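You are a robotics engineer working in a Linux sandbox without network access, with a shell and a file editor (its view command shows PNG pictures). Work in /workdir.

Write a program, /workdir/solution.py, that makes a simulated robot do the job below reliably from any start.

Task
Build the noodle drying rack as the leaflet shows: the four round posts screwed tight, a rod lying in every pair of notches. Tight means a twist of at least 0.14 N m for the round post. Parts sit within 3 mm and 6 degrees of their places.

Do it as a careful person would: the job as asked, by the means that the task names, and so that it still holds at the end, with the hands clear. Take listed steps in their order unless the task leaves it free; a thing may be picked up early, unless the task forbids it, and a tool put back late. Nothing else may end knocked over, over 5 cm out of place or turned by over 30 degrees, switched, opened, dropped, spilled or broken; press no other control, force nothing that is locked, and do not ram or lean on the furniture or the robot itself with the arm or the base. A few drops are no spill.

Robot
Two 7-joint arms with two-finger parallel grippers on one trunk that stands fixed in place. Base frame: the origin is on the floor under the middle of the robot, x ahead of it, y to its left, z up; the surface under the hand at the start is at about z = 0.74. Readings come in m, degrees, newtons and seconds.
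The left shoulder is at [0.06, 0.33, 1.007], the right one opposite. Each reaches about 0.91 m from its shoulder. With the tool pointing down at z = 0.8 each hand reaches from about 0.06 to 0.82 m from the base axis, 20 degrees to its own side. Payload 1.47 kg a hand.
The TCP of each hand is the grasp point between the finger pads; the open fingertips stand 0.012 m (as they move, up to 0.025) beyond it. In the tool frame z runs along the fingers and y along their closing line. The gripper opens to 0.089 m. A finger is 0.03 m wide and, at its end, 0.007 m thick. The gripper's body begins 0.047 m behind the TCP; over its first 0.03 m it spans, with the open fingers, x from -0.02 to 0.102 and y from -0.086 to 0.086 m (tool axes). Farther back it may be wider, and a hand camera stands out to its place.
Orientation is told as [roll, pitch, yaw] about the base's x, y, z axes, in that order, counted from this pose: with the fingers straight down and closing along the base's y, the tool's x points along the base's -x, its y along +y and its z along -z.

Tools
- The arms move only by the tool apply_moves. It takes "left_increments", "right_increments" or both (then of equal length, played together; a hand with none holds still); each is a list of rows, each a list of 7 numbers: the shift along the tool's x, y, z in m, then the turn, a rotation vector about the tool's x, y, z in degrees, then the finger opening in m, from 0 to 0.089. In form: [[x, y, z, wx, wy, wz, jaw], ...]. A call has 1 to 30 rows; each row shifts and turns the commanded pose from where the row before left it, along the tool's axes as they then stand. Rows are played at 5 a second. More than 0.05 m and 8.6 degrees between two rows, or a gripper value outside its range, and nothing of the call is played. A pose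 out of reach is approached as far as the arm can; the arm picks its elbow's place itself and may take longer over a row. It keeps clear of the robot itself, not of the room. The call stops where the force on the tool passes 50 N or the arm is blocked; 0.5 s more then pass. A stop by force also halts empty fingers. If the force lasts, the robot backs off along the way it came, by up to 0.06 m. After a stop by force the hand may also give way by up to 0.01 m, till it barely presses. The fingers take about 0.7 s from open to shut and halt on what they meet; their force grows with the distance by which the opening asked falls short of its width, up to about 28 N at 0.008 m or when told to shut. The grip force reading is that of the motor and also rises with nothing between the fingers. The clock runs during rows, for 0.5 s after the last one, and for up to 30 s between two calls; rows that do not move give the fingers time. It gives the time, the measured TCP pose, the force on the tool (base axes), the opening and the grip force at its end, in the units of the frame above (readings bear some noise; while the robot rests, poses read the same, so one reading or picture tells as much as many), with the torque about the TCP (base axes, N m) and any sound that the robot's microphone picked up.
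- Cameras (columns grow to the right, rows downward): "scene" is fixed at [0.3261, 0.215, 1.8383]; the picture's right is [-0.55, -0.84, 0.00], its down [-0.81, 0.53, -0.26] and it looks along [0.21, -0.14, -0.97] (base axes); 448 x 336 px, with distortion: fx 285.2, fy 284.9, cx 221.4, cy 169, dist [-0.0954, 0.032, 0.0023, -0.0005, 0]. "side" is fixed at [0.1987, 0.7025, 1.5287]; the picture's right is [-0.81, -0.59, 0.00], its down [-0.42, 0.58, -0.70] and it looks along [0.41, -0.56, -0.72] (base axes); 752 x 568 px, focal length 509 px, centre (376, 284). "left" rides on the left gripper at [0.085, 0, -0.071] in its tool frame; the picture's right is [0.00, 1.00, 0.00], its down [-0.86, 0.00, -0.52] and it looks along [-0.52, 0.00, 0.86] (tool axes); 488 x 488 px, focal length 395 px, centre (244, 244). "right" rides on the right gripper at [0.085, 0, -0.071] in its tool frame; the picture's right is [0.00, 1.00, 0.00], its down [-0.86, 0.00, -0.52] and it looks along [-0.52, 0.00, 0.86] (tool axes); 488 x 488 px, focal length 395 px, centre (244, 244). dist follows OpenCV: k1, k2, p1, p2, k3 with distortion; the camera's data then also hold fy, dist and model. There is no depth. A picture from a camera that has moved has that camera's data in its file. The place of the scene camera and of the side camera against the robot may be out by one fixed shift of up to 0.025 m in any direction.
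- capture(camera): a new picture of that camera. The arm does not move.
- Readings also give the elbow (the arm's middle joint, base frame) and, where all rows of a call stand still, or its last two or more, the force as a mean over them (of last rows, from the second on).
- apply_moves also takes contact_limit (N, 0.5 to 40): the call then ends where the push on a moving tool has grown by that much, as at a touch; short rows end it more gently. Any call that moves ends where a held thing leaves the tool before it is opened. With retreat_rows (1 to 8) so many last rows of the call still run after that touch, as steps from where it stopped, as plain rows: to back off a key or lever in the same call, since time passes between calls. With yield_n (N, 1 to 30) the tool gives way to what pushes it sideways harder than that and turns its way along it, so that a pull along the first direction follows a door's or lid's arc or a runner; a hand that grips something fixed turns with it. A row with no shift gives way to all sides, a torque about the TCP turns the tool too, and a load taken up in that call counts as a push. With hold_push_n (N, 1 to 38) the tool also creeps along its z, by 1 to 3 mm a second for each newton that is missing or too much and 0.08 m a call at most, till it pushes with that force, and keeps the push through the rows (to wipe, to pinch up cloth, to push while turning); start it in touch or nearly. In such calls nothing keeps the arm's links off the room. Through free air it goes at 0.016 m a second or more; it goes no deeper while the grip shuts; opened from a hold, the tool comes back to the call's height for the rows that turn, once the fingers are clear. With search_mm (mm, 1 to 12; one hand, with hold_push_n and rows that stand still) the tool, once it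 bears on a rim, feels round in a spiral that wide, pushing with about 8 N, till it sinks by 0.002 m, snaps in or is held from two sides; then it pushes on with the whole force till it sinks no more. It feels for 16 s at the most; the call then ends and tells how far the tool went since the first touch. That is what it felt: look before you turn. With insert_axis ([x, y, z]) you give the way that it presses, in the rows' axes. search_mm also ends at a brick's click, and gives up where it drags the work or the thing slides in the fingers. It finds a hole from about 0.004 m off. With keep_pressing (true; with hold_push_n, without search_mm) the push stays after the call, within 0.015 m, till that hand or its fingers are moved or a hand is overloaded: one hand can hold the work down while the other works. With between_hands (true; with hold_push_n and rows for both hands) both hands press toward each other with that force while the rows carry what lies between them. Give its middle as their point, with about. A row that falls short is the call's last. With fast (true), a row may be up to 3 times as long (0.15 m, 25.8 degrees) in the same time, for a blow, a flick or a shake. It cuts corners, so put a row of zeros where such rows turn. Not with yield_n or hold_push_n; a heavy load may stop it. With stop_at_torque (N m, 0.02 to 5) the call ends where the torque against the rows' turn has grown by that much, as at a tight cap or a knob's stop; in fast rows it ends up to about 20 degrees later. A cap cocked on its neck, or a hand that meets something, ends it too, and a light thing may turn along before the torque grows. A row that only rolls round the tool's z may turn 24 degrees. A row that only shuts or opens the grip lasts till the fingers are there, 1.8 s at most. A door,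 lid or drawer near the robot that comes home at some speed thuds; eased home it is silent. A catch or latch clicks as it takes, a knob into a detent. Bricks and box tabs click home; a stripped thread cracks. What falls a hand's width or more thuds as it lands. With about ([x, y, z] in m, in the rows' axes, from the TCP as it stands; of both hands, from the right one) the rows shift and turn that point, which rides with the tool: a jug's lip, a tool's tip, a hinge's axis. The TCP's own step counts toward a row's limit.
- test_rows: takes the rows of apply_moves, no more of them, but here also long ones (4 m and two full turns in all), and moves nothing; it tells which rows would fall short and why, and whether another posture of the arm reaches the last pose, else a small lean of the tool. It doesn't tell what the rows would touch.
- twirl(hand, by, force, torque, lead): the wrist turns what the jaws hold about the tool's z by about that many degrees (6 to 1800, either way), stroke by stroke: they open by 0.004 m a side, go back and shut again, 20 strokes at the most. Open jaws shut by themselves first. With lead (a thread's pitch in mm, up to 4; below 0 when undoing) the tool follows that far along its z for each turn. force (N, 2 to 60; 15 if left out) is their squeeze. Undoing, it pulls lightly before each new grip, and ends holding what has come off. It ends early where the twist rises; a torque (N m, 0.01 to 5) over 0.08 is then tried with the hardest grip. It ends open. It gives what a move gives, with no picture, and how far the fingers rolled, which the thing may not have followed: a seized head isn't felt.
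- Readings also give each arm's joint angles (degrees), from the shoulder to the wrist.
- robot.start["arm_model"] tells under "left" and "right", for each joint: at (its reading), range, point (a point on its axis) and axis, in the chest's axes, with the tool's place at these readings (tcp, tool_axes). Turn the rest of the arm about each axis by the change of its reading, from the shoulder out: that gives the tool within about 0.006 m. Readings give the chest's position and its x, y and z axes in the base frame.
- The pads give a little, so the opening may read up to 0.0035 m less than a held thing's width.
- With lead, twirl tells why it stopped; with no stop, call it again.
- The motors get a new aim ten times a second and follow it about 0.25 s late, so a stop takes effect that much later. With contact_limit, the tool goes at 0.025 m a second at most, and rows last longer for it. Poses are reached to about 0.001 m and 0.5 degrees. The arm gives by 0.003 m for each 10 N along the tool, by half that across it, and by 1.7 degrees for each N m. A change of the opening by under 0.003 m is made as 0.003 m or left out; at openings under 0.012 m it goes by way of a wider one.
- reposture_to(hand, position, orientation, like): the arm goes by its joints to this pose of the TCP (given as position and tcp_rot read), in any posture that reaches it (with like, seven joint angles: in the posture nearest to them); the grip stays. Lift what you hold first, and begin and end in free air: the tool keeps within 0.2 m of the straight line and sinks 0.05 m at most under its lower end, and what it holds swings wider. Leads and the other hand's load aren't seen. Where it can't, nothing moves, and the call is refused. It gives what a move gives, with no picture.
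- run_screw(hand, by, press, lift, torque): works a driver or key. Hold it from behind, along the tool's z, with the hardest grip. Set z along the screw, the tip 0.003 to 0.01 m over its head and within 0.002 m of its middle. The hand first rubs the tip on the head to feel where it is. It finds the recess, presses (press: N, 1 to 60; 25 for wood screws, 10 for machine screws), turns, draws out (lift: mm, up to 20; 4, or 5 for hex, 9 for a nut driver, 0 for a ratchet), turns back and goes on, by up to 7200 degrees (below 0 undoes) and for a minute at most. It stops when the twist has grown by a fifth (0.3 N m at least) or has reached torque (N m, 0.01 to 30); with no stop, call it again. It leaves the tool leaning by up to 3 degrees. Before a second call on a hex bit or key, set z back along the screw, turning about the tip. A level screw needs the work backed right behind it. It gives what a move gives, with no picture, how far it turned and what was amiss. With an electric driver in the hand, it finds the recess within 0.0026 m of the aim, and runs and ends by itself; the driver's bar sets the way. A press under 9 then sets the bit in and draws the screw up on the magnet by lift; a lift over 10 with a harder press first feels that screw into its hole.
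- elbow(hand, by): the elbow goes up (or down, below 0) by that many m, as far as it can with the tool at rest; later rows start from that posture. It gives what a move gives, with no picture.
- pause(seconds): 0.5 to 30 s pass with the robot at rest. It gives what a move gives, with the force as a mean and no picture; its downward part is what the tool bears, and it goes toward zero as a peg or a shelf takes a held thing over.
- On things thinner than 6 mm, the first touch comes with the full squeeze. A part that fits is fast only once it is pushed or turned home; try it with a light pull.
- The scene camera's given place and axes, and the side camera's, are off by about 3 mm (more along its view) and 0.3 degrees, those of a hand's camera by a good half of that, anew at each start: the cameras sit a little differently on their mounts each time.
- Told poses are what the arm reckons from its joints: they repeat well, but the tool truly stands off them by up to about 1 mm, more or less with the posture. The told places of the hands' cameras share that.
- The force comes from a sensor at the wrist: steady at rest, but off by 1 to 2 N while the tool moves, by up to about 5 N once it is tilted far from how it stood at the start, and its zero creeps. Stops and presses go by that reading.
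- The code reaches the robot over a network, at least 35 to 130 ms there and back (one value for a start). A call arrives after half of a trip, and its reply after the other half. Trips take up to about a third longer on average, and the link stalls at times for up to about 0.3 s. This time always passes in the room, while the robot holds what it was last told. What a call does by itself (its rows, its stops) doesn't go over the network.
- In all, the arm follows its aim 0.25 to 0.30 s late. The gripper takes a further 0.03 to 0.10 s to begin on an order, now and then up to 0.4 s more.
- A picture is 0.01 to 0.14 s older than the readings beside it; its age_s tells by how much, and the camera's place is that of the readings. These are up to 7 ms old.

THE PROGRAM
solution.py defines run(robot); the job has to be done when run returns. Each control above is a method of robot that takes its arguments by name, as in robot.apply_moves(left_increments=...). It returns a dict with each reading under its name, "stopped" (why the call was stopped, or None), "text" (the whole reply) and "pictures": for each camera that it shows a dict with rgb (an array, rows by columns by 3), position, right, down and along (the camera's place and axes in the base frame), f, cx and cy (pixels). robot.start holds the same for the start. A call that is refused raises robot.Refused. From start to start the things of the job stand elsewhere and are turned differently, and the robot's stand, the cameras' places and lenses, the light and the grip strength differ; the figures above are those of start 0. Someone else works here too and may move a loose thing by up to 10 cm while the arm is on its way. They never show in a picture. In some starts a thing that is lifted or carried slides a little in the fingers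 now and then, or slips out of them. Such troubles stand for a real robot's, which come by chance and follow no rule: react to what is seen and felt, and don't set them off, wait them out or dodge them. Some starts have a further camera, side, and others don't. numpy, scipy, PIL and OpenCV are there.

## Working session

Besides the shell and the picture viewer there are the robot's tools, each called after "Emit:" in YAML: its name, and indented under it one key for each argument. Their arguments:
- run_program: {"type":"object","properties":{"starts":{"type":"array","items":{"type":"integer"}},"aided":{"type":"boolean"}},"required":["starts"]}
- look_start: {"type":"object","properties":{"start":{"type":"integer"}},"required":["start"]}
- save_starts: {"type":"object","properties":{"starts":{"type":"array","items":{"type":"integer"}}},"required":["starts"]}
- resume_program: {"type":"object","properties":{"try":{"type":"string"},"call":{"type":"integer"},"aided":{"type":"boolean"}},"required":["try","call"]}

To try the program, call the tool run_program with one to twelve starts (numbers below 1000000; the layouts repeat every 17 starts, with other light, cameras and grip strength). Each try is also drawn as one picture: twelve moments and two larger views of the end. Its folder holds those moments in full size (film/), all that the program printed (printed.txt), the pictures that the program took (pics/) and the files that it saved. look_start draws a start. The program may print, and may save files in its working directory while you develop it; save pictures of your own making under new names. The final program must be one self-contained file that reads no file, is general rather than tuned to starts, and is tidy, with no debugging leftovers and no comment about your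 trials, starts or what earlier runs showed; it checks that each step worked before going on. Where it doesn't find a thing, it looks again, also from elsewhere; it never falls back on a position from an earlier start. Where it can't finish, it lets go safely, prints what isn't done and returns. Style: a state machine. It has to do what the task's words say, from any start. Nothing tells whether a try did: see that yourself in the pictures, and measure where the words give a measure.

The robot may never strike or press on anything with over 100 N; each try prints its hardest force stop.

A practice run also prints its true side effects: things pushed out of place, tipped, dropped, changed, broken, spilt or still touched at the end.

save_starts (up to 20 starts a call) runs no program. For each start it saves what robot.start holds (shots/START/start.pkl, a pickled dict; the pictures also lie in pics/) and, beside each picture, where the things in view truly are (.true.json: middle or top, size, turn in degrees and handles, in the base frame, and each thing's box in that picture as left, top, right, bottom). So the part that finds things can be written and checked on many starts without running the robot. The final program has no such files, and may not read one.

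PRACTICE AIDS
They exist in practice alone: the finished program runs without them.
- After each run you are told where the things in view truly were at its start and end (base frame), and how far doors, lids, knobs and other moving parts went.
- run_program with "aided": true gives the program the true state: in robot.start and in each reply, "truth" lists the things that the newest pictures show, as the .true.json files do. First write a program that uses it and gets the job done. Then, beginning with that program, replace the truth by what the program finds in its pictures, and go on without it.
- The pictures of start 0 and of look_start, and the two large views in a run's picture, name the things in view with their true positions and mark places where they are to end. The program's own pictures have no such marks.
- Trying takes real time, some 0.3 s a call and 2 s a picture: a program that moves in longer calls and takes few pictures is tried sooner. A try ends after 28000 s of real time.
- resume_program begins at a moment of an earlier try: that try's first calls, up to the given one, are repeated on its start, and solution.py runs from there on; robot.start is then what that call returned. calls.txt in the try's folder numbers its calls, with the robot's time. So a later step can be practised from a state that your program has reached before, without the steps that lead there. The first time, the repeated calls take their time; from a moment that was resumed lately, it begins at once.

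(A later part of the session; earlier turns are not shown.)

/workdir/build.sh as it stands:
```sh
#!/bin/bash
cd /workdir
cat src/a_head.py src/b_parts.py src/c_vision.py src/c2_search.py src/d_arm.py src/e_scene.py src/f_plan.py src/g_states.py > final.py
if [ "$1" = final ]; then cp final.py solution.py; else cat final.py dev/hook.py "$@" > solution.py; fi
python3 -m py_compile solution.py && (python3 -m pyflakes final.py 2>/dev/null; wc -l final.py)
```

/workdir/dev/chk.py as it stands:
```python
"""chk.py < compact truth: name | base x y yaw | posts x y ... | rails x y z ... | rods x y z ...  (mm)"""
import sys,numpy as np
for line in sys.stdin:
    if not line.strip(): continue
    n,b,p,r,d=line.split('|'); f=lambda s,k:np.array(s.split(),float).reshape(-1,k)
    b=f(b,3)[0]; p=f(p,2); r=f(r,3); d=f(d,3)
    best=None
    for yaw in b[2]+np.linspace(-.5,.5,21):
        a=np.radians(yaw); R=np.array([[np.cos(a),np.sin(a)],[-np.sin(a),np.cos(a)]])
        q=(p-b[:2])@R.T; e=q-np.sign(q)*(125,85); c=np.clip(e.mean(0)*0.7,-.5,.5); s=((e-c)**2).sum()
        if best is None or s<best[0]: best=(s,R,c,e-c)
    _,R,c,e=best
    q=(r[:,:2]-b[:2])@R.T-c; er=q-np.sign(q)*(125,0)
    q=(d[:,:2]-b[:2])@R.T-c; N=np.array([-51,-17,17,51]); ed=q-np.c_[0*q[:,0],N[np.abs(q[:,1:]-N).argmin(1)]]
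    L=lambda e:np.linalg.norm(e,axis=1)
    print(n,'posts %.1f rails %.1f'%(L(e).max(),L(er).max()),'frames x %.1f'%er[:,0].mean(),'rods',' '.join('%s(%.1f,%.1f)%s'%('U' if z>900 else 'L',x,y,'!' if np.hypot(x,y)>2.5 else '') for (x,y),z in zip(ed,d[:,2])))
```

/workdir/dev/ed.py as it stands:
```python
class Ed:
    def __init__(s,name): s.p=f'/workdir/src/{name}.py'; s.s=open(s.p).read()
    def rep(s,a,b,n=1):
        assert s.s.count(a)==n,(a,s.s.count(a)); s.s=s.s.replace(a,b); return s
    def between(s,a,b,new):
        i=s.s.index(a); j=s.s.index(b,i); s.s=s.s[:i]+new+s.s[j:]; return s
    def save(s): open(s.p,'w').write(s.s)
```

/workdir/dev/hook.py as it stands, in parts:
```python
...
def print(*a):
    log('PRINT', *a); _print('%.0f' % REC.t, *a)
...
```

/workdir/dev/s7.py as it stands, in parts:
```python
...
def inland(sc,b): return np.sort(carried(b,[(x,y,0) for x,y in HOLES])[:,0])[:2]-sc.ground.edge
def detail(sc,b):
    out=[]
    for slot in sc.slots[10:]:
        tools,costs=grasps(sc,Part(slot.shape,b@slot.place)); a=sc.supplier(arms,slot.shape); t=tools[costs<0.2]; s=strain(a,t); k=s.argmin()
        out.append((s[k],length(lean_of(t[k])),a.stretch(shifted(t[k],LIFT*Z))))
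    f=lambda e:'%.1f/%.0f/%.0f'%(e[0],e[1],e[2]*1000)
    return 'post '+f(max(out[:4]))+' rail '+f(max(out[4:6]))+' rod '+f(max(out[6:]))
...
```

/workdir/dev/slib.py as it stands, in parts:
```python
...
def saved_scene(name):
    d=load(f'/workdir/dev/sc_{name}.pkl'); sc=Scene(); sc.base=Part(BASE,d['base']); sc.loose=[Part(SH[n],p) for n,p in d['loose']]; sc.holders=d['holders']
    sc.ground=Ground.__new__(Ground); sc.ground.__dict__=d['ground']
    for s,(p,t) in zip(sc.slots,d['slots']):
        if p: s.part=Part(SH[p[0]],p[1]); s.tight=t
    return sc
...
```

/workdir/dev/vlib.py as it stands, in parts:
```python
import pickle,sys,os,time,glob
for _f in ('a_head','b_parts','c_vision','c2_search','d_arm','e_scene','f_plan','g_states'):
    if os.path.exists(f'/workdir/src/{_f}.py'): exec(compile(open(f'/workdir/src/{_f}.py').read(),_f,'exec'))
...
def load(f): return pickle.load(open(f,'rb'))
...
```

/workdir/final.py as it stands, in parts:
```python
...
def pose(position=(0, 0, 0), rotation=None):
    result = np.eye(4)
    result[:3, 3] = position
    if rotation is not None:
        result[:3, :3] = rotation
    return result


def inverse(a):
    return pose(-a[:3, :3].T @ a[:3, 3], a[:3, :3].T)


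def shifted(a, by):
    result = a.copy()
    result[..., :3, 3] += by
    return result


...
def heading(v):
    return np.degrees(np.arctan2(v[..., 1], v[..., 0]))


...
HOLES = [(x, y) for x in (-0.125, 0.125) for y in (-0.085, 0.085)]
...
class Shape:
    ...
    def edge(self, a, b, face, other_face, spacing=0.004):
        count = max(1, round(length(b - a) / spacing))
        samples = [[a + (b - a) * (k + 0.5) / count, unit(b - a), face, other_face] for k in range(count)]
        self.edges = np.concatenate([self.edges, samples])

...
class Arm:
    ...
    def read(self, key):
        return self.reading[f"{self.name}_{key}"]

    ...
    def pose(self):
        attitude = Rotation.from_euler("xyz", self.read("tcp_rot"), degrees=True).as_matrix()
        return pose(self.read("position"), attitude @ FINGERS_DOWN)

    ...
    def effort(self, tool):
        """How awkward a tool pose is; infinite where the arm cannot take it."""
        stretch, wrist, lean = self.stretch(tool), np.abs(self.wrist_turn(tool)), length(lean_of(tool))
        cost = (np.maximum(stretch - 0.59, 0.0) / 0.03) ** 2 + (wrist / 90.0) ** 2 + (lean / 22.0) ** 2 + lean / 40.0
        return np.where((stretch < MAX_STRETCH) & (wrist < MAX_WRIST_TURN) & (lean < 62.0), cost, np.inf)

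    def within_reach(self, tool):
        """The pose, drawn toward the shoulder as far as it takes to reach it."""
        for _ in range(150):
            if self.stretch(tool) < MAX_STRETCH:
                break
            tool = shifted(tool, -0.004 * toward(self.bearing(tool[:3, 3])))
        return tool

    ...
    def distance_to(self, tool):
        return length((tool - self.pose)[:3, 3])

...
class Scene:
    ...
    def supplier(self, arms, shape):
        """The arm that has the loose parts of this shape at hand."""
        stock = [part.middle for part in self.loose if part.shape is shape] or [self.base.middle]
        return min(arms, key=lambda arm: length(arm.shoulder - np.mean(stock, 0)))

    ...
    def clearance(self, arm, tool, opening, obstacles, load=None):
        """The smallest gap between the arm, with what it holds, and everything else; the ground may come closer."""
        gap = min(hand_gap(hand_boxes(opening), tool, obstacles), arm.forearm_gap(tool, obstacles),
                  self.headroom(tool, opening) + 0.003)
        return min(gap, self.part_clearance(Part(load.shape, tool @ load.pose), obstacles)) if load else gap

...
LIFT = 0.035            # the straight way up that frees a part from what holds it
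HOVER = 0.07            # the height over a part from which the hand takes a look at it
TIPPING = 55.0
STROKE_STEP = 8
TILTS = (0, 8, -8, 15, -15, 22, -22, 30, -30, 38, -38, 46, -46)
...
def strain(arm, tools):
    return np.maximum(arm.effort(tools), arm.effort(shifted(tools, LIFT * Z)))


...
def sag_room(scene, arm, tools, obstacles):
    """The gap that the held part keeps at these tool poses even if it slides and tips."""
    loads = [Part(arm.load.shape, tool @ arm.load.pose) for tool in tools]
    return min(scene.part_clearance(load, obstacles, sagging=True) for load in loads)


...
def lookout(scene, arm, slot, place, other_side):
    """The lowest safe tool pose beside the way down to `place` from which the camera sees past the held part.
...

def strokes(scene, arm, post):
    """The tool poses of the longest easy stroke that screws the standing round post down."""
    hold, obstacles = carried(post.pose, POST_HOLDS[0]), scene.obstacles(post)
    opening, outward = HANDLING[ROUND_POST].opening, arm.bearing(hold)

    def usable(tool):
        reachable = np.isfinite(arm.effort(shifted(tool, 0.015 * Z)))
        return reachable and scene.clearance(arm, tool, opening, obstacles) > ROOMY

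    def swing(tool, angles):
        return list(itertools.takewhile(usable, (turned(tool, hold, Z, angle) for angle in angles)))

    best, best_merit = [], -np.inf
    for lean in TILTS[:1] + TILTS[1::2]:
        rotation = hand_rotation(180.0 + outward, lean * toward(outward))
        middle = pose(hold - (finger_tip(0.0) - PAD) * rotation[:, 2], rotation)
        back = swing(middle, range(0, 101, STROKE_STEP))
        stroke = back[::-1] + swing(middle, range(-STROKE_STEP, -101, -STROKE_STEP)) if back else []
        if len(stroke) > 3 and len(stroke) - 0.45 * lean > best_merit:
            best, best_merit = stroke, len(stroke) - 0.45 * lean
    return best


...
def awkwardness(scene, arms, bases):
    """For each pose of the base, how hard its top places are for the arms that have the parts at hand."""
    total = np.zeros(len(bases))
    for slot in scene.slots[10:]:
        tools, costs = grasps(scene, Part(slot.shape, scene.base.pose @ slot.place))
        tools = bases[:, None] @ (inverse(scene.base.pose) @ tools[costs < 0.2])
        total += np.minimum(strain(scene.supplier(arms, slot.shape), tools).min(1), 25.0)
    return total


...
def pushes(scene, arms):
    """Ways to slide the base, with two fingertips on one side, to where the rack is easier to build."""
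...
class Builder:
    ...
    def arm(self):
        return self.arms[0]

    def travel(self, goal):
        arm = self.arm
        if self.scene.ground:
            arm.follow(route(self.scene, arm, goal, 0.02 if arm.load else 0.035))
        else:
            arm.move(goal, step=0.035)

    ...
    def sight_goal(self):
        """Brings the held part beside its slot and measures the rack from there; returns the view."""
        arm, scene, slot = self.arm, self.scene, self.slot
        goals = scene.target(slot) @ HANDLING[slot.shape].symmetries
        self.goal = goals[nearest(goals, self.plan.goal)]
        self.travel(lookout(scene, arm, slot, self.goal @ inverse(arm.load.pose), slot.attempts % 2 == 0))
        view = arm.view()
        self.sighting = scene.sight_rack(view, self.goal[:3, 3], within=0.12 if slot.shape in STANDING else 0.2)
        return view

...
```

```bash
cd /workdir; cat > /tmp/e1.py <<'EOF'
exec(open('/workdir/dev/ed.py').read())
Ed('f_plan').rep('''HOVER = 0.07            # the height over a part from which the hand takes a look at it
''','''HOVER = 0.07            # the height over a part from which the hand takes a look at it
BRINK = 0.16            # a part that falls nearer than this to the table's edge may go over it
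''').rep('''    """For each pose of the base, how hard its top places are for the arms that have the parts at hand."""
    total = np.zeros(len(bases))
''','''    """For each pose of the base, how hard its top places are to reach and how near its holes are to the edge."""
    holes = np.array([bases @ slot.place for slot in scene.slots[:len(HOLES)]])[..., 0, 3]
    total = 65.0 * np.maximum(scene.ground.edge + BRINK - holes, 0.0).sum(0)
''').rep('''        total += np.minimum(strain(scene.supplier(arms, slot.shape), tools).min(1), 25.0)
''','''        total += np.minimum(strain(scene.supplier(arms, slot.shape), tools).min(1) ** 2 / 3, 40.0)
''').rep('''def strokes(scene, arm, post):''','''def way_in(scene, arm, spot):
    """The stages on the way to `spot`: the held part is brought down before it comes near the table's edge."""
    gate = arm.within_reach(shifted(spot, max(scene.ground.edge + BRINK - spot[0, 3], 0.0) * X))
    if gate[0, 3] - spot[0, 3] < 0.03 or arm.distance_to(spot) < BRINK or not np.isfinite(arm.effort(gate)):
        return [spot]
    obstacles, opening = scene.obstacles(), round(arm.read("width"), 3)
    room = min(sag_room(scene, arm, [gate], obstacles), scene.clearance(arm, gate, opening, obstacles))
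    return [gate, spot] if room > 0.004 else [spot]


def strokes(scene, arm, post):''').save()
Ed('g_states').rep('''        self.travel(lookout(scene, arm, slot, self.goal @ inverse(arm.load.pose), slot.attempts % 2 == 0))
''','''        spot = lookout(scene, arm, slot, self.goal @ inverse(arm.load.pose), slot.attempts % 2 == 0)
        for stage in way_in(scene, arm, spot):
            self.travel(stage)
''').save()
EOF
python3 /tmp/e1.py; ./build.sh; cat > dev/s8.py <<'EOF'
exec(open('/workdir/dev/s7.py').read().split('old=awkwardness')[0])
for n in range(17):
    sc=saved_scene(f'L{n}'); line='%2d '%n+'yaw %3.0f in %s %s'%(heading(sc.base.pose[:3,0]),(inland(sc,sc.base.pose)*100).round(),detail(sc,sc.base.pose)); k=0
    for k in range(5):
        p=next(pushes(sc,arms),None)
        if p is None: break
        sc.base.pose=p.base
    print(line.ljust(78),'| %d yaw %3.0f in %s %s'%(k,heading(sc.base.pose[:3,0]),(inland(sc,sc.base.pose)*100).round(),detail(sc,sc.base.pose)) if k else '',flush=True)
EOF
cat dev/vlib.py | head -20; python3 dev/s8.py
```

```text
2330 final.py
import pickle,sys,os,time,glob
for _f in ('a_head','b_parts','c_vision','c2_search','d_arm','e_scene','f_plan','g_states'):
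    if os.path.exists(f'/workdir/src/{_f}.py'): exec(compile(open(f'/workdir/src/{_f}.py').read(),_f,'exec'))
np.set_printoptions(precision=4,suppress=True,linewidth=170)
def load(f): return pickle.load(open(f,'rb'))
def mkview(p,mount=np.eye(4),bal=np.ones(3)): return View(p,[fingers(p['tool'],p['width'])],p.get('arm','left'),mount,bal)
def lying(yaw,roll=0): return turn(Z,yaw)@LYING@turn(Z,roll)
def true_parts(T):
    P=[]
    for t in T:
        c=np.array(t['centre'])
        if 'base' in t['name']: P.append(Part(BASE,pose([c[0],c[1],BASE_TOP],turn(Z,t['yaw']))))
        elif 'square' in t['name']:
            P.append(Part(SQUARE_POST,pose([c[0],c[1],TRAY+TENON],turn(Z,t['yaw'])))); P.append(Part(ROUND_POST,pose([c[0]-0.053,c[1],TRAY])))
        elif 'rail' in t['name']:
            R=lying(t['yaw']+90,0 if c[2]>0.755 else 90); P.append(Part(RAIL,pose(c-0.0125*R[:,0],R)))
        elif 'rod' in t['name']: P.append(Part(ROD,pose(c,lying(t['yaw']))))
    return P
def draw(view,parts,others=(),scale=2,im=None,col=(0,255,0)):
    if im is None: im=cv2.resize(view.colour[:,:,::-1],None,fx=scale,fy=scale,interpolation=cv2.INTER_CUBIC).clip(0,255).astype(np.uint8)
 0 yaw  81 in [16. 20.] post 2.8/30/603 rail 3.8/30/616 rod 1.2/8/602          
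 1 yaw -15 in [ 7. 11.] post 4.5/38/613 rail 7.3/46/623 rod 1.7/22/600         | 1 yaw -29 in [ 6. 14.] post 3.8/30/623 rail 3.5/30/611 rod 1.6/22/598
 2 yaw  15 in [ 8. 13.] post 4.1/38/603 rail inf/0/766 rod 4.0/33/609          | 1 yaw   1 in [1. 1.] post 1.6/22/596 rail 5.1/30/629 rod 1.5/17/605
 3 yaw  89 in [14. 15.] post 2.0/22/610 rail 1.4/15/608 rod 1.3/15/595         
 4 yaw  11 in [ 8. 11.] post 2.8/30/602 rail 6.7/38/633 rod 0.2/0/549          | 1 yaw  -3 in [10. 11.] post 2.0/22/610 rail 2.9/22/617 rod 0.1/0/579
 5 yaw  85 in [11. 13.] post 1.1/15/605 rail 0.7/8/601 rod 1.2/15/588          
 6 yaw -85 in [15. 17.] post 4.9/38/620 rail 4.5/38/604 rod 1.1/8/605          | 1 yaw -78 in [10. 15.] post 3.3/30/615 rail 2.5/22/615 rod 0.4/0/587
 7 yaw  89 in [17. 18.] post inf/0/847 rail inf/0/797 rod 1.7/15/605           | 1 yaw 103 in [ 7. 13.] post 4.0/38/600 rail 2.9/30/597 rod 0.8/8/588
 8 yaw -80 in [16. 20.] post 7.9/46/637 rail 5.7/38/628 rod 1.5/17/597         | 1 yaw -80 in [10. 14.] post 4.5/38/613 rail 3.4/30/612 rod 1.2/15/570
 9 yaw  -1 in [9. 9.] post 4.9/38/620 rail inf/0/761 rod 1.9/21/606            | 1 yaw -15 in [2. 6.] post 2.9/30/607 rail 4.1/30/620 rod 0.9/15/591
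10 yaw  88 in [16. 17.] post inf/0/836 rail 7.5/46/629 rod 4.3/26/626          | 1 yaw 102 in [ 5. 10.] post 3.2/30/612 rail 1.9/22/602 rod 1.1/15/592
11 yaw -74 in [ 7. 14.] post 4.1/38/604 rail 2.4/22/616 rod 1.3/17/587         
12 yaw  84 in [13. 16.] post 3.7/30/621 rail 3.2/30/606 rod 2.3/21/604         
13 yaw  89 in [13. 14.] post 2.6/30/587 rail 2.6/22/614 rod 0.5/0/571          
14 yaw  99 in [15. 19.] post 7.9/46/636 rail 5.0/38/618 rod 3.4/26/616         | 1 yaw  99 in [ 8. 12.] post 4.1/38/601 rail 2.8/30/594 rod 1.4/17/592
15 yaw  90 in [15. 15.] post 3.9/30/625 rail 2.9/30/597 rod 2.1/21/601         
16 yaw  17 in [ 8. 13.] post 4.0/38/599 rail inf/0/764 rod 4.4/33/616          | 2 yaw -11 in [2. 5.] post 2.6/30/594 rail 4.2/30/620 rod 1.2/15/605
```

```bash
cd /workdir; sed -i 's/^BRINK = 0.16  /BRINK = 0.17  /; s/total = 65.0 \* np.maximum(scene.ground.edge + BRINK/total = 70.0 * np.maximum(scene.ground.edge + BRINK/' src/f_plan.py; ./build.sh; python3 dev/s8.py | cut -c1-4,78-
```

```text
2330 final.py
 0 y  
 1 y  | 1 yaw -29 in [ 6. 14.] post 3.8/30/623 rail 3.5/30/611 rod 1.6/22/598
 2 y  | 2 yaw -13 in [2. 5.] post 2.7/30/600 rail 4.0/30/618 rod 1.0/15/595
 3 y  
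 4 y  | 1 yaw  -3 in [10. 11.] post 2.0/22/610 rail 2.9/22/617 rod 0.1/0/579
 5 y  
 6 y  
 7 y  | 1 yaw 103 in [ 7. 13.] post 4.0/38/600 rail 2.9/30/597 rod 0.8/8/588
 8 y  | 1 yaw -80 in [10. 14.] post 4.5/38/613 rail 3.4/30/612 rod 1.2/15/570
 9 y  | 1 yaw -15 in [2. 6.] post 2.9/30/607 rail 4.1/30/620 rod 0.9/15/591
10 y  | 1 yaw 102 in [ 5. 10.] post 3.2/30/612 rail 1.9/22/602 rod 1.1/15/592
11 y  
12 y  
13 y  
14 y  | 1 yaw  99 in [ 8. 12.] post 4.1/38/601 rail 2.8/30/594 rod 1.4/17/592
15 y  
16 y  | 2 yaw -11 in [2. 5.] post 2.6/30/594 rail 4.2/30/620 rod 1.2/15/605
```

Emit:
run_program:
  starts: [159,161,154,155,160,164]
  aided: true

```text
start 159: the program ran to its end; ended at 1867 s after 908 calls; force stops 0; side effects: none; picture: runs/042_start159/film.png
truly, at the start (base frame, m): noodle rack base middle [0.594, 0.092, 0.753], turned -85.0 degrees; square post middle [0.693, -0.14, 0.817], turned -90.0 degrees; square post middle [0.693, -0.2, 0.817], turned -90.0 degrees; square post middle [0.693, -0.26, 0.817], turned -90.0 degrees; square post middle [0.693, -0.32, 0.817], turned -90.0 degrees; notched rail middle [0.49, -0.116, 0.76], turned -78.0 degrees; notched rail middle [0.498, -0.2, 0.76], turned -90.0 degrees; notched rail middle [0.486, -0.242, 0.76], turned 91.0 degrees; notched rail middle [0.498, -0.32, 0.76], turned -90.0 degrees; drying rod middle [0.576, 0.523, 0.762], turned 1.0 degrees; drying rod middle [0.576, 0.491, 0.762], turned 1.0 degrees; drying rod middle [0.577, 0.459, 0.762], turned 1.0 degrees; drying rod middle [0.577, 0.427, 0.762], turned 1.0 degrees; drying rod middle [0.578, 0.395, 0.762], turned 1.0 degrees; drying rod middle [0.578, 0.363, 0.762], turned 1.0 degrees; drying rod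 middle [0.579, 0.331, 0.762], turned 1.0 degrees
truly, at the end (base frame, m): noodle rack base middle [0.594, 0.092, 0.753], turned -85.0 degrees; square post middle [0.668, 0.224, 0.82], turned -88.0 degrees; square post middle [0.69, -0.025, 0.82], turned -88.0 degrees; square post middle [0.498, 0.209, 0.82], turned 2.0 degrees; square post middle [0.521, -0.04, 0.82], turned -88.0 degrees; notched rail middle [0.583, 0.217, 0.873], turned -85.0 degrees; notched rail middle [0.606, -0.032, 0.873], turned -85.0 degrees; notched rail middle [0.584, 0.217, 0.984], turned -85.0 degrees; notched rail middle [0.606, -0.033, 0.984], turned -85.0 degrees; drying rod middle [0.544, 0.087, 0.994], turned -85.0 degrees; drying rod middle [0.578, 0.091, 0.994], turned -85.0 degrees; drying rod middle [0.612, 0.092, 0.994], turned -85.0 degrees; drying rod middle [0.646, 0.096, 0.994], turned -85.0 degrees; drying rod middle [0.544, 0.088, 0.883], turned -85.0 degrees; drying rod middle [0.578, 0.091, 0.883], turned -85.0 degrees; drying rod middle [0.612, 0.094, 0.883], turned -85.0 degrees
338 a rail is not where it was seen
1867 the rack is built
sim 1867s real 1392s cpu 105s calls 908 surveys 2 halts 0 shifts 0 twists [0.21, 0.25, 0.23, 0.19]

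start 161: the program ran to its end; ended at 1699 s after 822 calls; force stops 0; side effects: none; picture: runs/042_start161/film.png
truly, at the start (base frame, m): noodle rack base middle [0.66, 0.092, 0.753], turned -80.0 degrees; square post middle [0.743, -0.14, 0.817], turned -90.0 degrees; square post middle [0.743, -0.2, 0.817], turned -90.0 degrees; square post middle [0.743, -0.26, 0.817], turned -90.0 degrees; square post middle [0.743, -0.32, 0.817], turned -90.0 degrees; notched rail middle [0.548, -0.14, 0.76], turned -90.0 degrees; notched rail middle [0.548, -0.2, 0.76], turned -90.0 degrees; notched rail middle [0.548, -0.26, 0.76], turned -90.0 degrees; notched rail middle [0.548, -0.32, 0.76], turned -90.0 degrees; drying rod middle [0.592, 0.525, 0.762], turned 1.0 degrees; drying rod middle [0.592, 0.493, 0.762], turned 1.0 degrees; drying rod middle [0.593, 0.461, 0.762], turned 1.0 degrees; drying rod middle [0.593, 0.429, 0.762], turned 1.0 degrees; drying rod middle [0.593, 0.397, 0.762], turned 1.0 degrees; drying rod middle [0.594, 0.365, 0.762], turned 1.0 degrees; drying rod middle [0.594, 0.333, 0.762], turned 1.0 degrees
truly, at the end (base frame, m): noodle rack base middle [0.614, 0.085, 0.753], turned -80.0 degrees; square post middle [0.676, 0.223, 0.82], turned -83.0 degrees; square post middle [0.72, -0.023, 0.82], turned -83.0 degrees; square post middle [0.508, 0.193, 0.821], turned -82.0 degrees; square post middle [0.553, -0.053, 0.82], turned -83.0 degrees; notched rail middle [0.592, 0.208, 0.873], turned -79.0 degrees; notched rail middle [0.636, -0.039, 0.873], turned -79.0 degrees; notched rail middle [0.592, 0.208, 0.984], turned -80.0 degrees; notched rail middle [0.637, -0.038, 0.984], turned -80.0 degrees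; drying rod middle [0.565, 0.076, 0.994], turned -80.0 degrees; drying rod middle [0.598, 0.082, 0.994], turned -80.0 degrees; drying rod middle [0.632, 0.087, 0.994], turned -80.0 degrees; drying rod middle [0.664, 0.093, 0.994], turned -79.0 degrees; drying rod middle [0.564, 0.076, 0.883], turned -80.0 degrees; drying rod middle [0.598, 0.081, 0.883], turned -80.0 degrees; drying rod middle [0.631, 0.088, 0.883], turned -80.0 degrees
1699 the rack is built
sim 1699s real 1308s cpu 90s calls 822 surveys 1 halts 0 shifts 1 twists [0.2, 0.31, 0.24, 0.2]

start 154: the program ran to its end; ended at 1869 s after 962 calls; force stops 0; side effects: none; picture: runs/042_start154/film.png
truly, at the start (base frame, m): noodle rack base middle [0.656, -0.035, 0.753], turned 164.0 degrees; square post middle [0.793, -0.29, 0.817], turned -90.0 degrees; square post middle [0.793, -0.35, 0.817], turned -90.0 degrees; square post middle [0.793, -0.41, 0.817], turned -90.0 degrees; square post middle [0.793, -0.47, 0.817], turned -90.0 degrees; notched rail middle [0.598, -0.29, 0.76], turned -90.0 degrees; notched rail middle [0.584, -0.374, 0.76], turned 79.0 degrees; notched rail middle [0.563, -0.541, 0.751], turned 85.0 degrees; notched rail middle [0.598, -0.47, 0.76], turned -90.0 degrees; drying rod middle [0.663, 0.375, 0.762], turned 0.0 degrees; drying rod middle [0.663, 0.343, 0.762], turned 0.0 degrees; drying rod middle [0.663, 0.311, 0.762], turned 0.0 degrees; drying rod middle [0.663, 0.279, 0.762], turned 0.0 degrees; drying rod middle [0.663, 0.247, 0.762], turned 0.0 degrees; drying rod middle [0.663, 0.215, 0.762], turned 0.0 degrees; drying rod middle [0.663, 0.183, 0.762], turned 0.0 degrees
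truly, at the end (base frame, m): noodle rack base middle [0.651, -0.057, 0.753], turned 156.0 degrees; square post middle [0.8, -0.029, 0.82], turned -27.0 degrees; square post middle [0.732, -0.185, 0.82], turned -117.0 degrees; square post middle [0.571, 0.071, 0.82], turned -27.0 degrees; square post middle [0.503, -0.085, 0.82], turned -27.0 degrees; notched rail middle [0.538, -0.006, 0.873], turned -23.0 degrees; notched rail middle [0.766, -0.108, 0.984], turned 157.0 degrees; notched rail middle [0.766, -0.106, 0.873], turned 157.0 degrees; notched rail middle [0.537, -0.008, 0.984], turned -23.0 degrees; drying rod middle [0.671, -0.012, 0.994], turned -24.0 degrees; drying rod middle [0.658, -0.043, 0.994], turned -24.0 degrees; drying rod middle [0.643, -0.074, 0.994], turned -24.0 degrees; drying rod middle [0.63, -0.104, 0.994], turned -24.0 degrees; drying rod middle [0.672, -0.01, 0.883], turned -24.0 degrees; drying rod middle [0.659, -0.04, 0.883], turned -24.0 degrees; drying rod middle [0.645, -0.072, 0.883], turned -23.0 degrees
1869 the rack is built
sim 1869s real 1476s cpu 120s calls 962 surveys 1 halts 0 shifts 1 twists [0.02, 0.29, 0.24, 0.22, 0.2]

start 155: the program ran to its end; ended at 1695 s after 828 calls; force stops 0; side effects: none; picture: runs/042_start155/film.png
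truly, at the start (base frame, m): noodle rack base middle [0.672, -0.064, 0.753], turned -165.0 degrees; square post middle [0.793, -0.29, 0.817], turned -90.0 degrees; square post middle [0.793, -0.35, 0.817], turned -90.0 degrees; square post middle [0.793, -0.41, 0.817], turned -90.0 degrees; square post middle [0.793, -0.47, 0.817], turned -90.0 degrees; notched rail middle [0.601, -0.271, 0.76], turned 83.0 degrees; notched rail middle [0.598, -0.35, 0.76], turned -90.0 degrees; notched rail middle [0.598, -0.41, 0.76], turned -90.0 degrees; notched rail middle [0.583, -0.497, 0.76], turned 69.0 degrees; drying rod middle [0.672, 0.372, 0.762], turned 1.0 degrees; drying rod middle [0.673, 0.34, 0.762], turned 1.0 degrees; drying rod middle [0.673, 0.308, 0.762], turned 1.0 degrees; drying rod middle [0.673, 0.276, 0.762], turned 1.0 degrees; drying rod middle [0.674, 0.244, 0.762], turned 1.0 degrees; drying rod middle [0.674, 0.212, 0.762], turned 1.0 degrees; drying rod middle [0.674, 0.18, 0.762], turned 1.0 degrees
truly, at the end (base frame, m): noodle rack base middle [0.613, -0.061, 0.753], turned 160.0 degrees; square post middle [0.759, -0.024, 0.82], turned -113.0 degrees; square post middle [0.701, -0.184, 0.82], turned -113.0 degrees; square post middle [0.524, 0.061, 0.82], turned -23.0 degrees; square post middle [0.466, -0.098, 0.82], turned -24.0 degrees; notched rail middle [0.73, -0.103, 0.873], turned 161.0 degrees; notched rail middle [0.496, -0.017, 0.873], turned -20.0 degrees; notched rail middle [0.496, -0.018, 0.984], turned -20.0 degrees; notched rail middle [0.731, -0.103, 0.984], turned 160.0 degrees; drying rod middle [0.63, -0.012, 0.994], turned -20.0 degrees; drying rod middle [0.619, -0.044, 0.994], turned -20.0 degrees; drying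 rod middle [0.607, -0.077, 0.994], turned -20.0 degrees; drying rod middle [0.595, -0.109, 0.994], turned -20.0 degrees; drying rod middle [0.631, -0.012, 0.883], turned -20.0 degrees; drying rod middle [0.619, -0.044, 0.883], turned -20.0 degrees; drying rod middle [0.608, -0.076, 0.883], turned -20.0 degrees
1694 the rack is built
sim 1694s real 1335s cpu 90s calls 828 surveys 1 halts 0 shifts 3 twists [0.2, 0.21, 0.25, 0.23]

start 160: the program ran to its end; ended at 1781 s after 886 calls; force stops 0; side effects: none; picture: runs/042_start160/film.png
truly, at the start (base frame, m): noodle rack base middle [0.659, 0.108, 0.753], turned -91.0 degrees; square post middle [0.743, -0.14, 0.817], turned -90.0 degrees; square post middle [0.743, -0.2, 0.817], turned -90.0 degrees; square post middle [0.743, -0.26, 0.817], turned -90.0 degrees; square post middle [0.743, -0.32, 0.817], turned -90.0 degrees; notched rail middle [0.548, -0.14, 0.76], turned -90.0 degrees; notched rail middle [0.548, -0.2, 0.76], turned -90.0 degrees; notched rail middle [0.505, -0.26, 0.76], turned -91.0 degrees; notched rail middle [0.525, -0.345, 0.76], turned -89.0 degrees; drying rod middle [0.605, 0.522, 0.762], turned 0.0 degrees; drying rod middle [0.605, 0.49, 0.762], turned 0.0 degrees; drying rod middle [0.605, 0.458, 0.762], turned 0.0 degrees; drying rod middle [0.605, 0.426, 0.762], turned 0.0 degrees; drying rod middle [0.605, 0.394, 0.762], turned 0.0 degrees; drying rod middle [0.605, 0.362, 0.762], turned 0.0 degrees; drying rod middle [0.605, 0.33, 0.762], turned 0.0 degrees
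truly, at the end (base frame, m): noodle rack base middle [0.592, 0.094, 0.753], turned -77.0 degrees; square post middle [0.646, 0.235, 0.82], turned -80.0 degrees; square post middle [0.481, 0.196, 0.82], turned -80.0 degrees; square post middle [0.704, -0.009, 0.82], turned -80.0 degrees; square post middle [0.539, -0.048, 0.821], turned -79.0 degrees; notched rail middle [0.564, 0.214, 0.873], turned -76.0 degrees; notched rail middle [0.622, -0.029, 0.873], turned -77.0 degrees; notched rail middle [0.562, 0.215, 0.984], turned -76.0 degrees; notched rail middle [0.621, -0.028, 0.984], turned -76.0 degrees; drying rod middle [0.542, 0.082, 0.994], turned -76.0 degrees; drying rod middle [0.575, 0.09, 0.994], turned -76.0 degrees; drying rod middle [0.608, 0.099, 0.994], turned -76.0 degrees; drying rod middle [0.641, 0.105, 0.994], turned -76.0 degrees; drying rod middle [0.544, 0.082, 0.883], turned -76.0 degrees; drying rod middle [0.577, 0.09, 0.883], turned -76.0 degrees; drying rod middle [0.609, 0.098, 0.883], turned -76.0 degrees
1781 the rack is built
sim 1781s real 1461s cpu 148s calls 886 surveys 1 halts 0 shifts 1 twists [0.22, 0.26, 0.22, 0.2]

start 164: the program ran to its end; ended at 1939 s after 953 calls; force stops 0; side effects: none; picture: runs/042_start164/film.png
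truly, at the start (base frame, m): noodle rack base middle [0.632, 0.043, 0.753], turned -74.0 degrees; square post middle [0.793, -0.19, 0.817], turned -90.0 degrees; square post middle [0.793, -0.25, 0.817], turned -90.0 degrees; square post middle [0.793, -0.31, 0.817], turned -90.0 degrees; square post middle [0.793, -0.37, 0.817], turned -90.0 degrees; notched rail middle [0.598, -0.19, 0.76], turned -90.0 degrees; notched rail middle [0.598, -0.25, 0.76], turned -90.0 degrees; notched rail middle [0.598, -0.31, 0.76], turned -90.0 degrees; notched rail middle [0.598, -0.37, 0.76], turned -90.0 degrees; drying rod middle [0.655, 0.472, 0.762], turned 0.0 degrees; drying rod middle [0.655, 0.44, 0.762], turned 0.0 degrees; drying rod middle [0.655, 0.408, 0.762], turned 0.0 degrees; drying rod middle [0.655, 0.376, 0.762], turned 0.0 degrees; drying rod middle [0.655, 0.344, 0.762], turned 0.0 degrees; drying rod middle [0.655, 0.312, 0.762], turned 0.0 degrees; drying rod middle [0.655, 0.28, 0.762], turned 0.0 degrees
truly, at the end (base frame, m): noodle rack base middle [0.632, 0.043, 0.753], turned -74.0 degrees; square post middle [0.679, 0.187, 0.82], turned -77.0 degrees; square post middle [0.516, 0.14, 0.82], turned -77.0 degrees; square post middle [0.748, -0.053, 0.82], turned -77.0 degrees; square post middle [0.585, -0.1, 0.82], turned -77.0 degrees; notched rail middle [0.598, 0.164, 0.873], turned -74.0 degrees; notched rail middle [0.667, -0.078, 0.873], turned -74.0 degrees; notched rail middle [0.597, 0.164, 0.984], turned -74.0 degrees; notched rail middle [0.666, -0.077, 0.984], turned -73.0 degrees; drying rod middle [0.582, 0.028, 0.994], turned -74.0 degrees; drying rod middle [0.615, 0.038, 0.994], turned -74.0 degrees; drying rod middle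 [0.649, 0.048, 0.994], turned -74.0 degrees; drying rod middle [0.681, 0.057, 0.994], turned -74.0 degrees; drying rod middle [0.584, 0.03, 0.883], turned -74.0 degrees; drying rod middle [0.615, 0.039, 0.883], turned -74.0 degrees; drying rod middle [0.648, 0.049, 0.883], turned -74.0 degrees
905 stopped while trying to bring it over its place and look at both: stopped in row 14 (right hand): the held thing left the tool; the commanded pose is now the measured one
906 a round post slipped out of the fingers
1203 step 5, round post at [0.125, -0.085, 0.111] on the base: it does not go in
1210 step 5, round post at [0.125, -0.085, 0.111] on the base: it does not go in
1219 stopped while trying to lay it on a bare spot instead: the arm fell short
1254 a round post is not where it was seen
1939 the rack is built
sim 1939s real 1486s cpu 146s calls 953 surveys 3 halts 2 shifts 0 twists [0.22, 0.18, 0.21, 0.21]
```

```bash
cd /workdir; python3 dev/chk.py <<'EOF'
159|594 92 -85|668 224 690 -25 498 209 521 -40|583 217 873 606 -32 873 584 217 984 606 -33 984|544 87 994 578 91 994 612 92 994 646 96 994 544 88 883 578 91 883 612 94 883
161|614 85 -80|676 223 720 -23 508 193 553 -53|592 208 873 636 -39 873 592 208 984 637 -38 984|565 76 994 598 82 994 632 87 994 664 93 994 564 76 883 598 81 883 631 88 883
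154|651 -57 156|800 -29 732 -185 571 71 503 -85|538 -6 873 766 -108 984 766 -106 873 537 -8 984|671 -12 994 658 -43 994 643 -74 994 630 -104 994 672 -10 883 659 -40 883 645 -72 883
155|613 -61 160|759 -24 701 -184 524 61 466 -98|730 -103 873 496 -17 873 496 -18 984 731 -103 984|630 -12 994 619 -44 994 607 -77 994 595 -109 994 631 -12 883 619 -44 883 608 -76 883
160|592 94 -77|646 235 481 196 704 -9 539 -48|564 214 873 622 -29 873 562 215 984 621 -28 984|542 82 994 575 90 994 608 99 994 641 105 994 544 82 883 577 90 883 609 98 883
164|632 43 -74|679 187 516 140 748 -53 585 -100|598 164 873 667 -78 873 597 164 984 666 -77 984|582 28 994 615 38 994 649 48 994 681 57 994 584 30 883 615 39 883 648 49 883
EOF
cat dev/lg; grep -n "PRINT" runs/042_start164/log.txt
```

```text
159 posts 0.4 rails 1.2 frames x -0.2 rods U(0.5,0.6) U(-0.5,0.8) U(1.6,0.8) U(0.7,1.0) L(-0.5,0.7) L(-0.5,0.8) L(-0.4,0.9)
161 posts 0.4 rails 1.0 frames x 0.3 rods U(0.1,1.0) U(0.1,0.5) U(1.2,0.9) U(0.9,-0.5) L(-0.0,0.0) L(1.1,0.4) L(0.0,0.1)
154 posts 0.3 rails 1.5 frames x -0.4 rods U(0.0,1.9) U(-0.5,1.5) U(0.8,1.9) U(0.7,0.6) L(-0.1,-0.3) L(-0.2,-1.6) L(-0.2,-0.7)
155 posts 0.5 rails 1.6 frames x -0.2 rods U(0.5,-1.1) U(-0.1,-1.3) U(-0.1,-0.2) U(0.2,-0.0) L(-0.4,-1.5) L(-0.1,-1.3) L(-0.7,-1.5)
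160 posts 0.7 rails 1.5 frames x 0.6 rods U(-0.3,-0.7) U(-0.5,-0.7) U(-1.6,-0.5) U(0.2,-1.0) L(0.2,1.3) L(0.0,1.2) L(-0.4,0.2)
164 posts 0.4 rails 1.3 frames x 0.1 rods U(0.9,-1.3) U(0.4,-0.8) U(0.2,0.6) U(0.4,-0.1) L(-0.4,1.2) L(-0.5,-0.5) L(-1.0,-0.1)
#!/bin/bash
# lg folder from_call to_call [width]
awk -v a=$2 -v b=$3 '$1+0>=a && $1+0<=b' runs/$1/log.txt | grep -v "    capture" | sed -e 's/ on the base//' -e 's/stopped in row \([0-9]*\) (.* hand): the force on.*/TOUCH \1/' -e 's/stopped in row \([0-9]*\) (.* hand): the torque.*/TORQUE \1/' -e "s/{'contact_limit': \([0-9.]*\)}/cl\1/" -e "s/{'stop_at_torque': \([0-9.]*\)}/st/" -e "s/, 'insert_axis[^}]*}/}/" -e 's/, / /g' -e 's/   */ /g' | cut -c1-${4:-170}
720: 435   905.0 PRINT stopped while trying to bring it over its place and look at both: stopped in row 14 (right hand): the held thing left the tool; the commanded pose is now the measured one
723: 436   906.0 PRINT a round post slipped out of the fingers
944: 573  1202.7 PRINT step 5, round post at [0.125, -0.085, 0.111] on the base: it does not go in
961: 577  1209.8 PRINT step 5, round post at [0.125, -0.085, 0.111] on the base: it does not go in
967: 581  1219.0 PRINT stopped while trying to lay it on a bare spot instead: the arm fell short
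986: 596  1253.9 PRINT a round post is not where it was seen
1653: 953  1939.1 PRINT the rack is built
```

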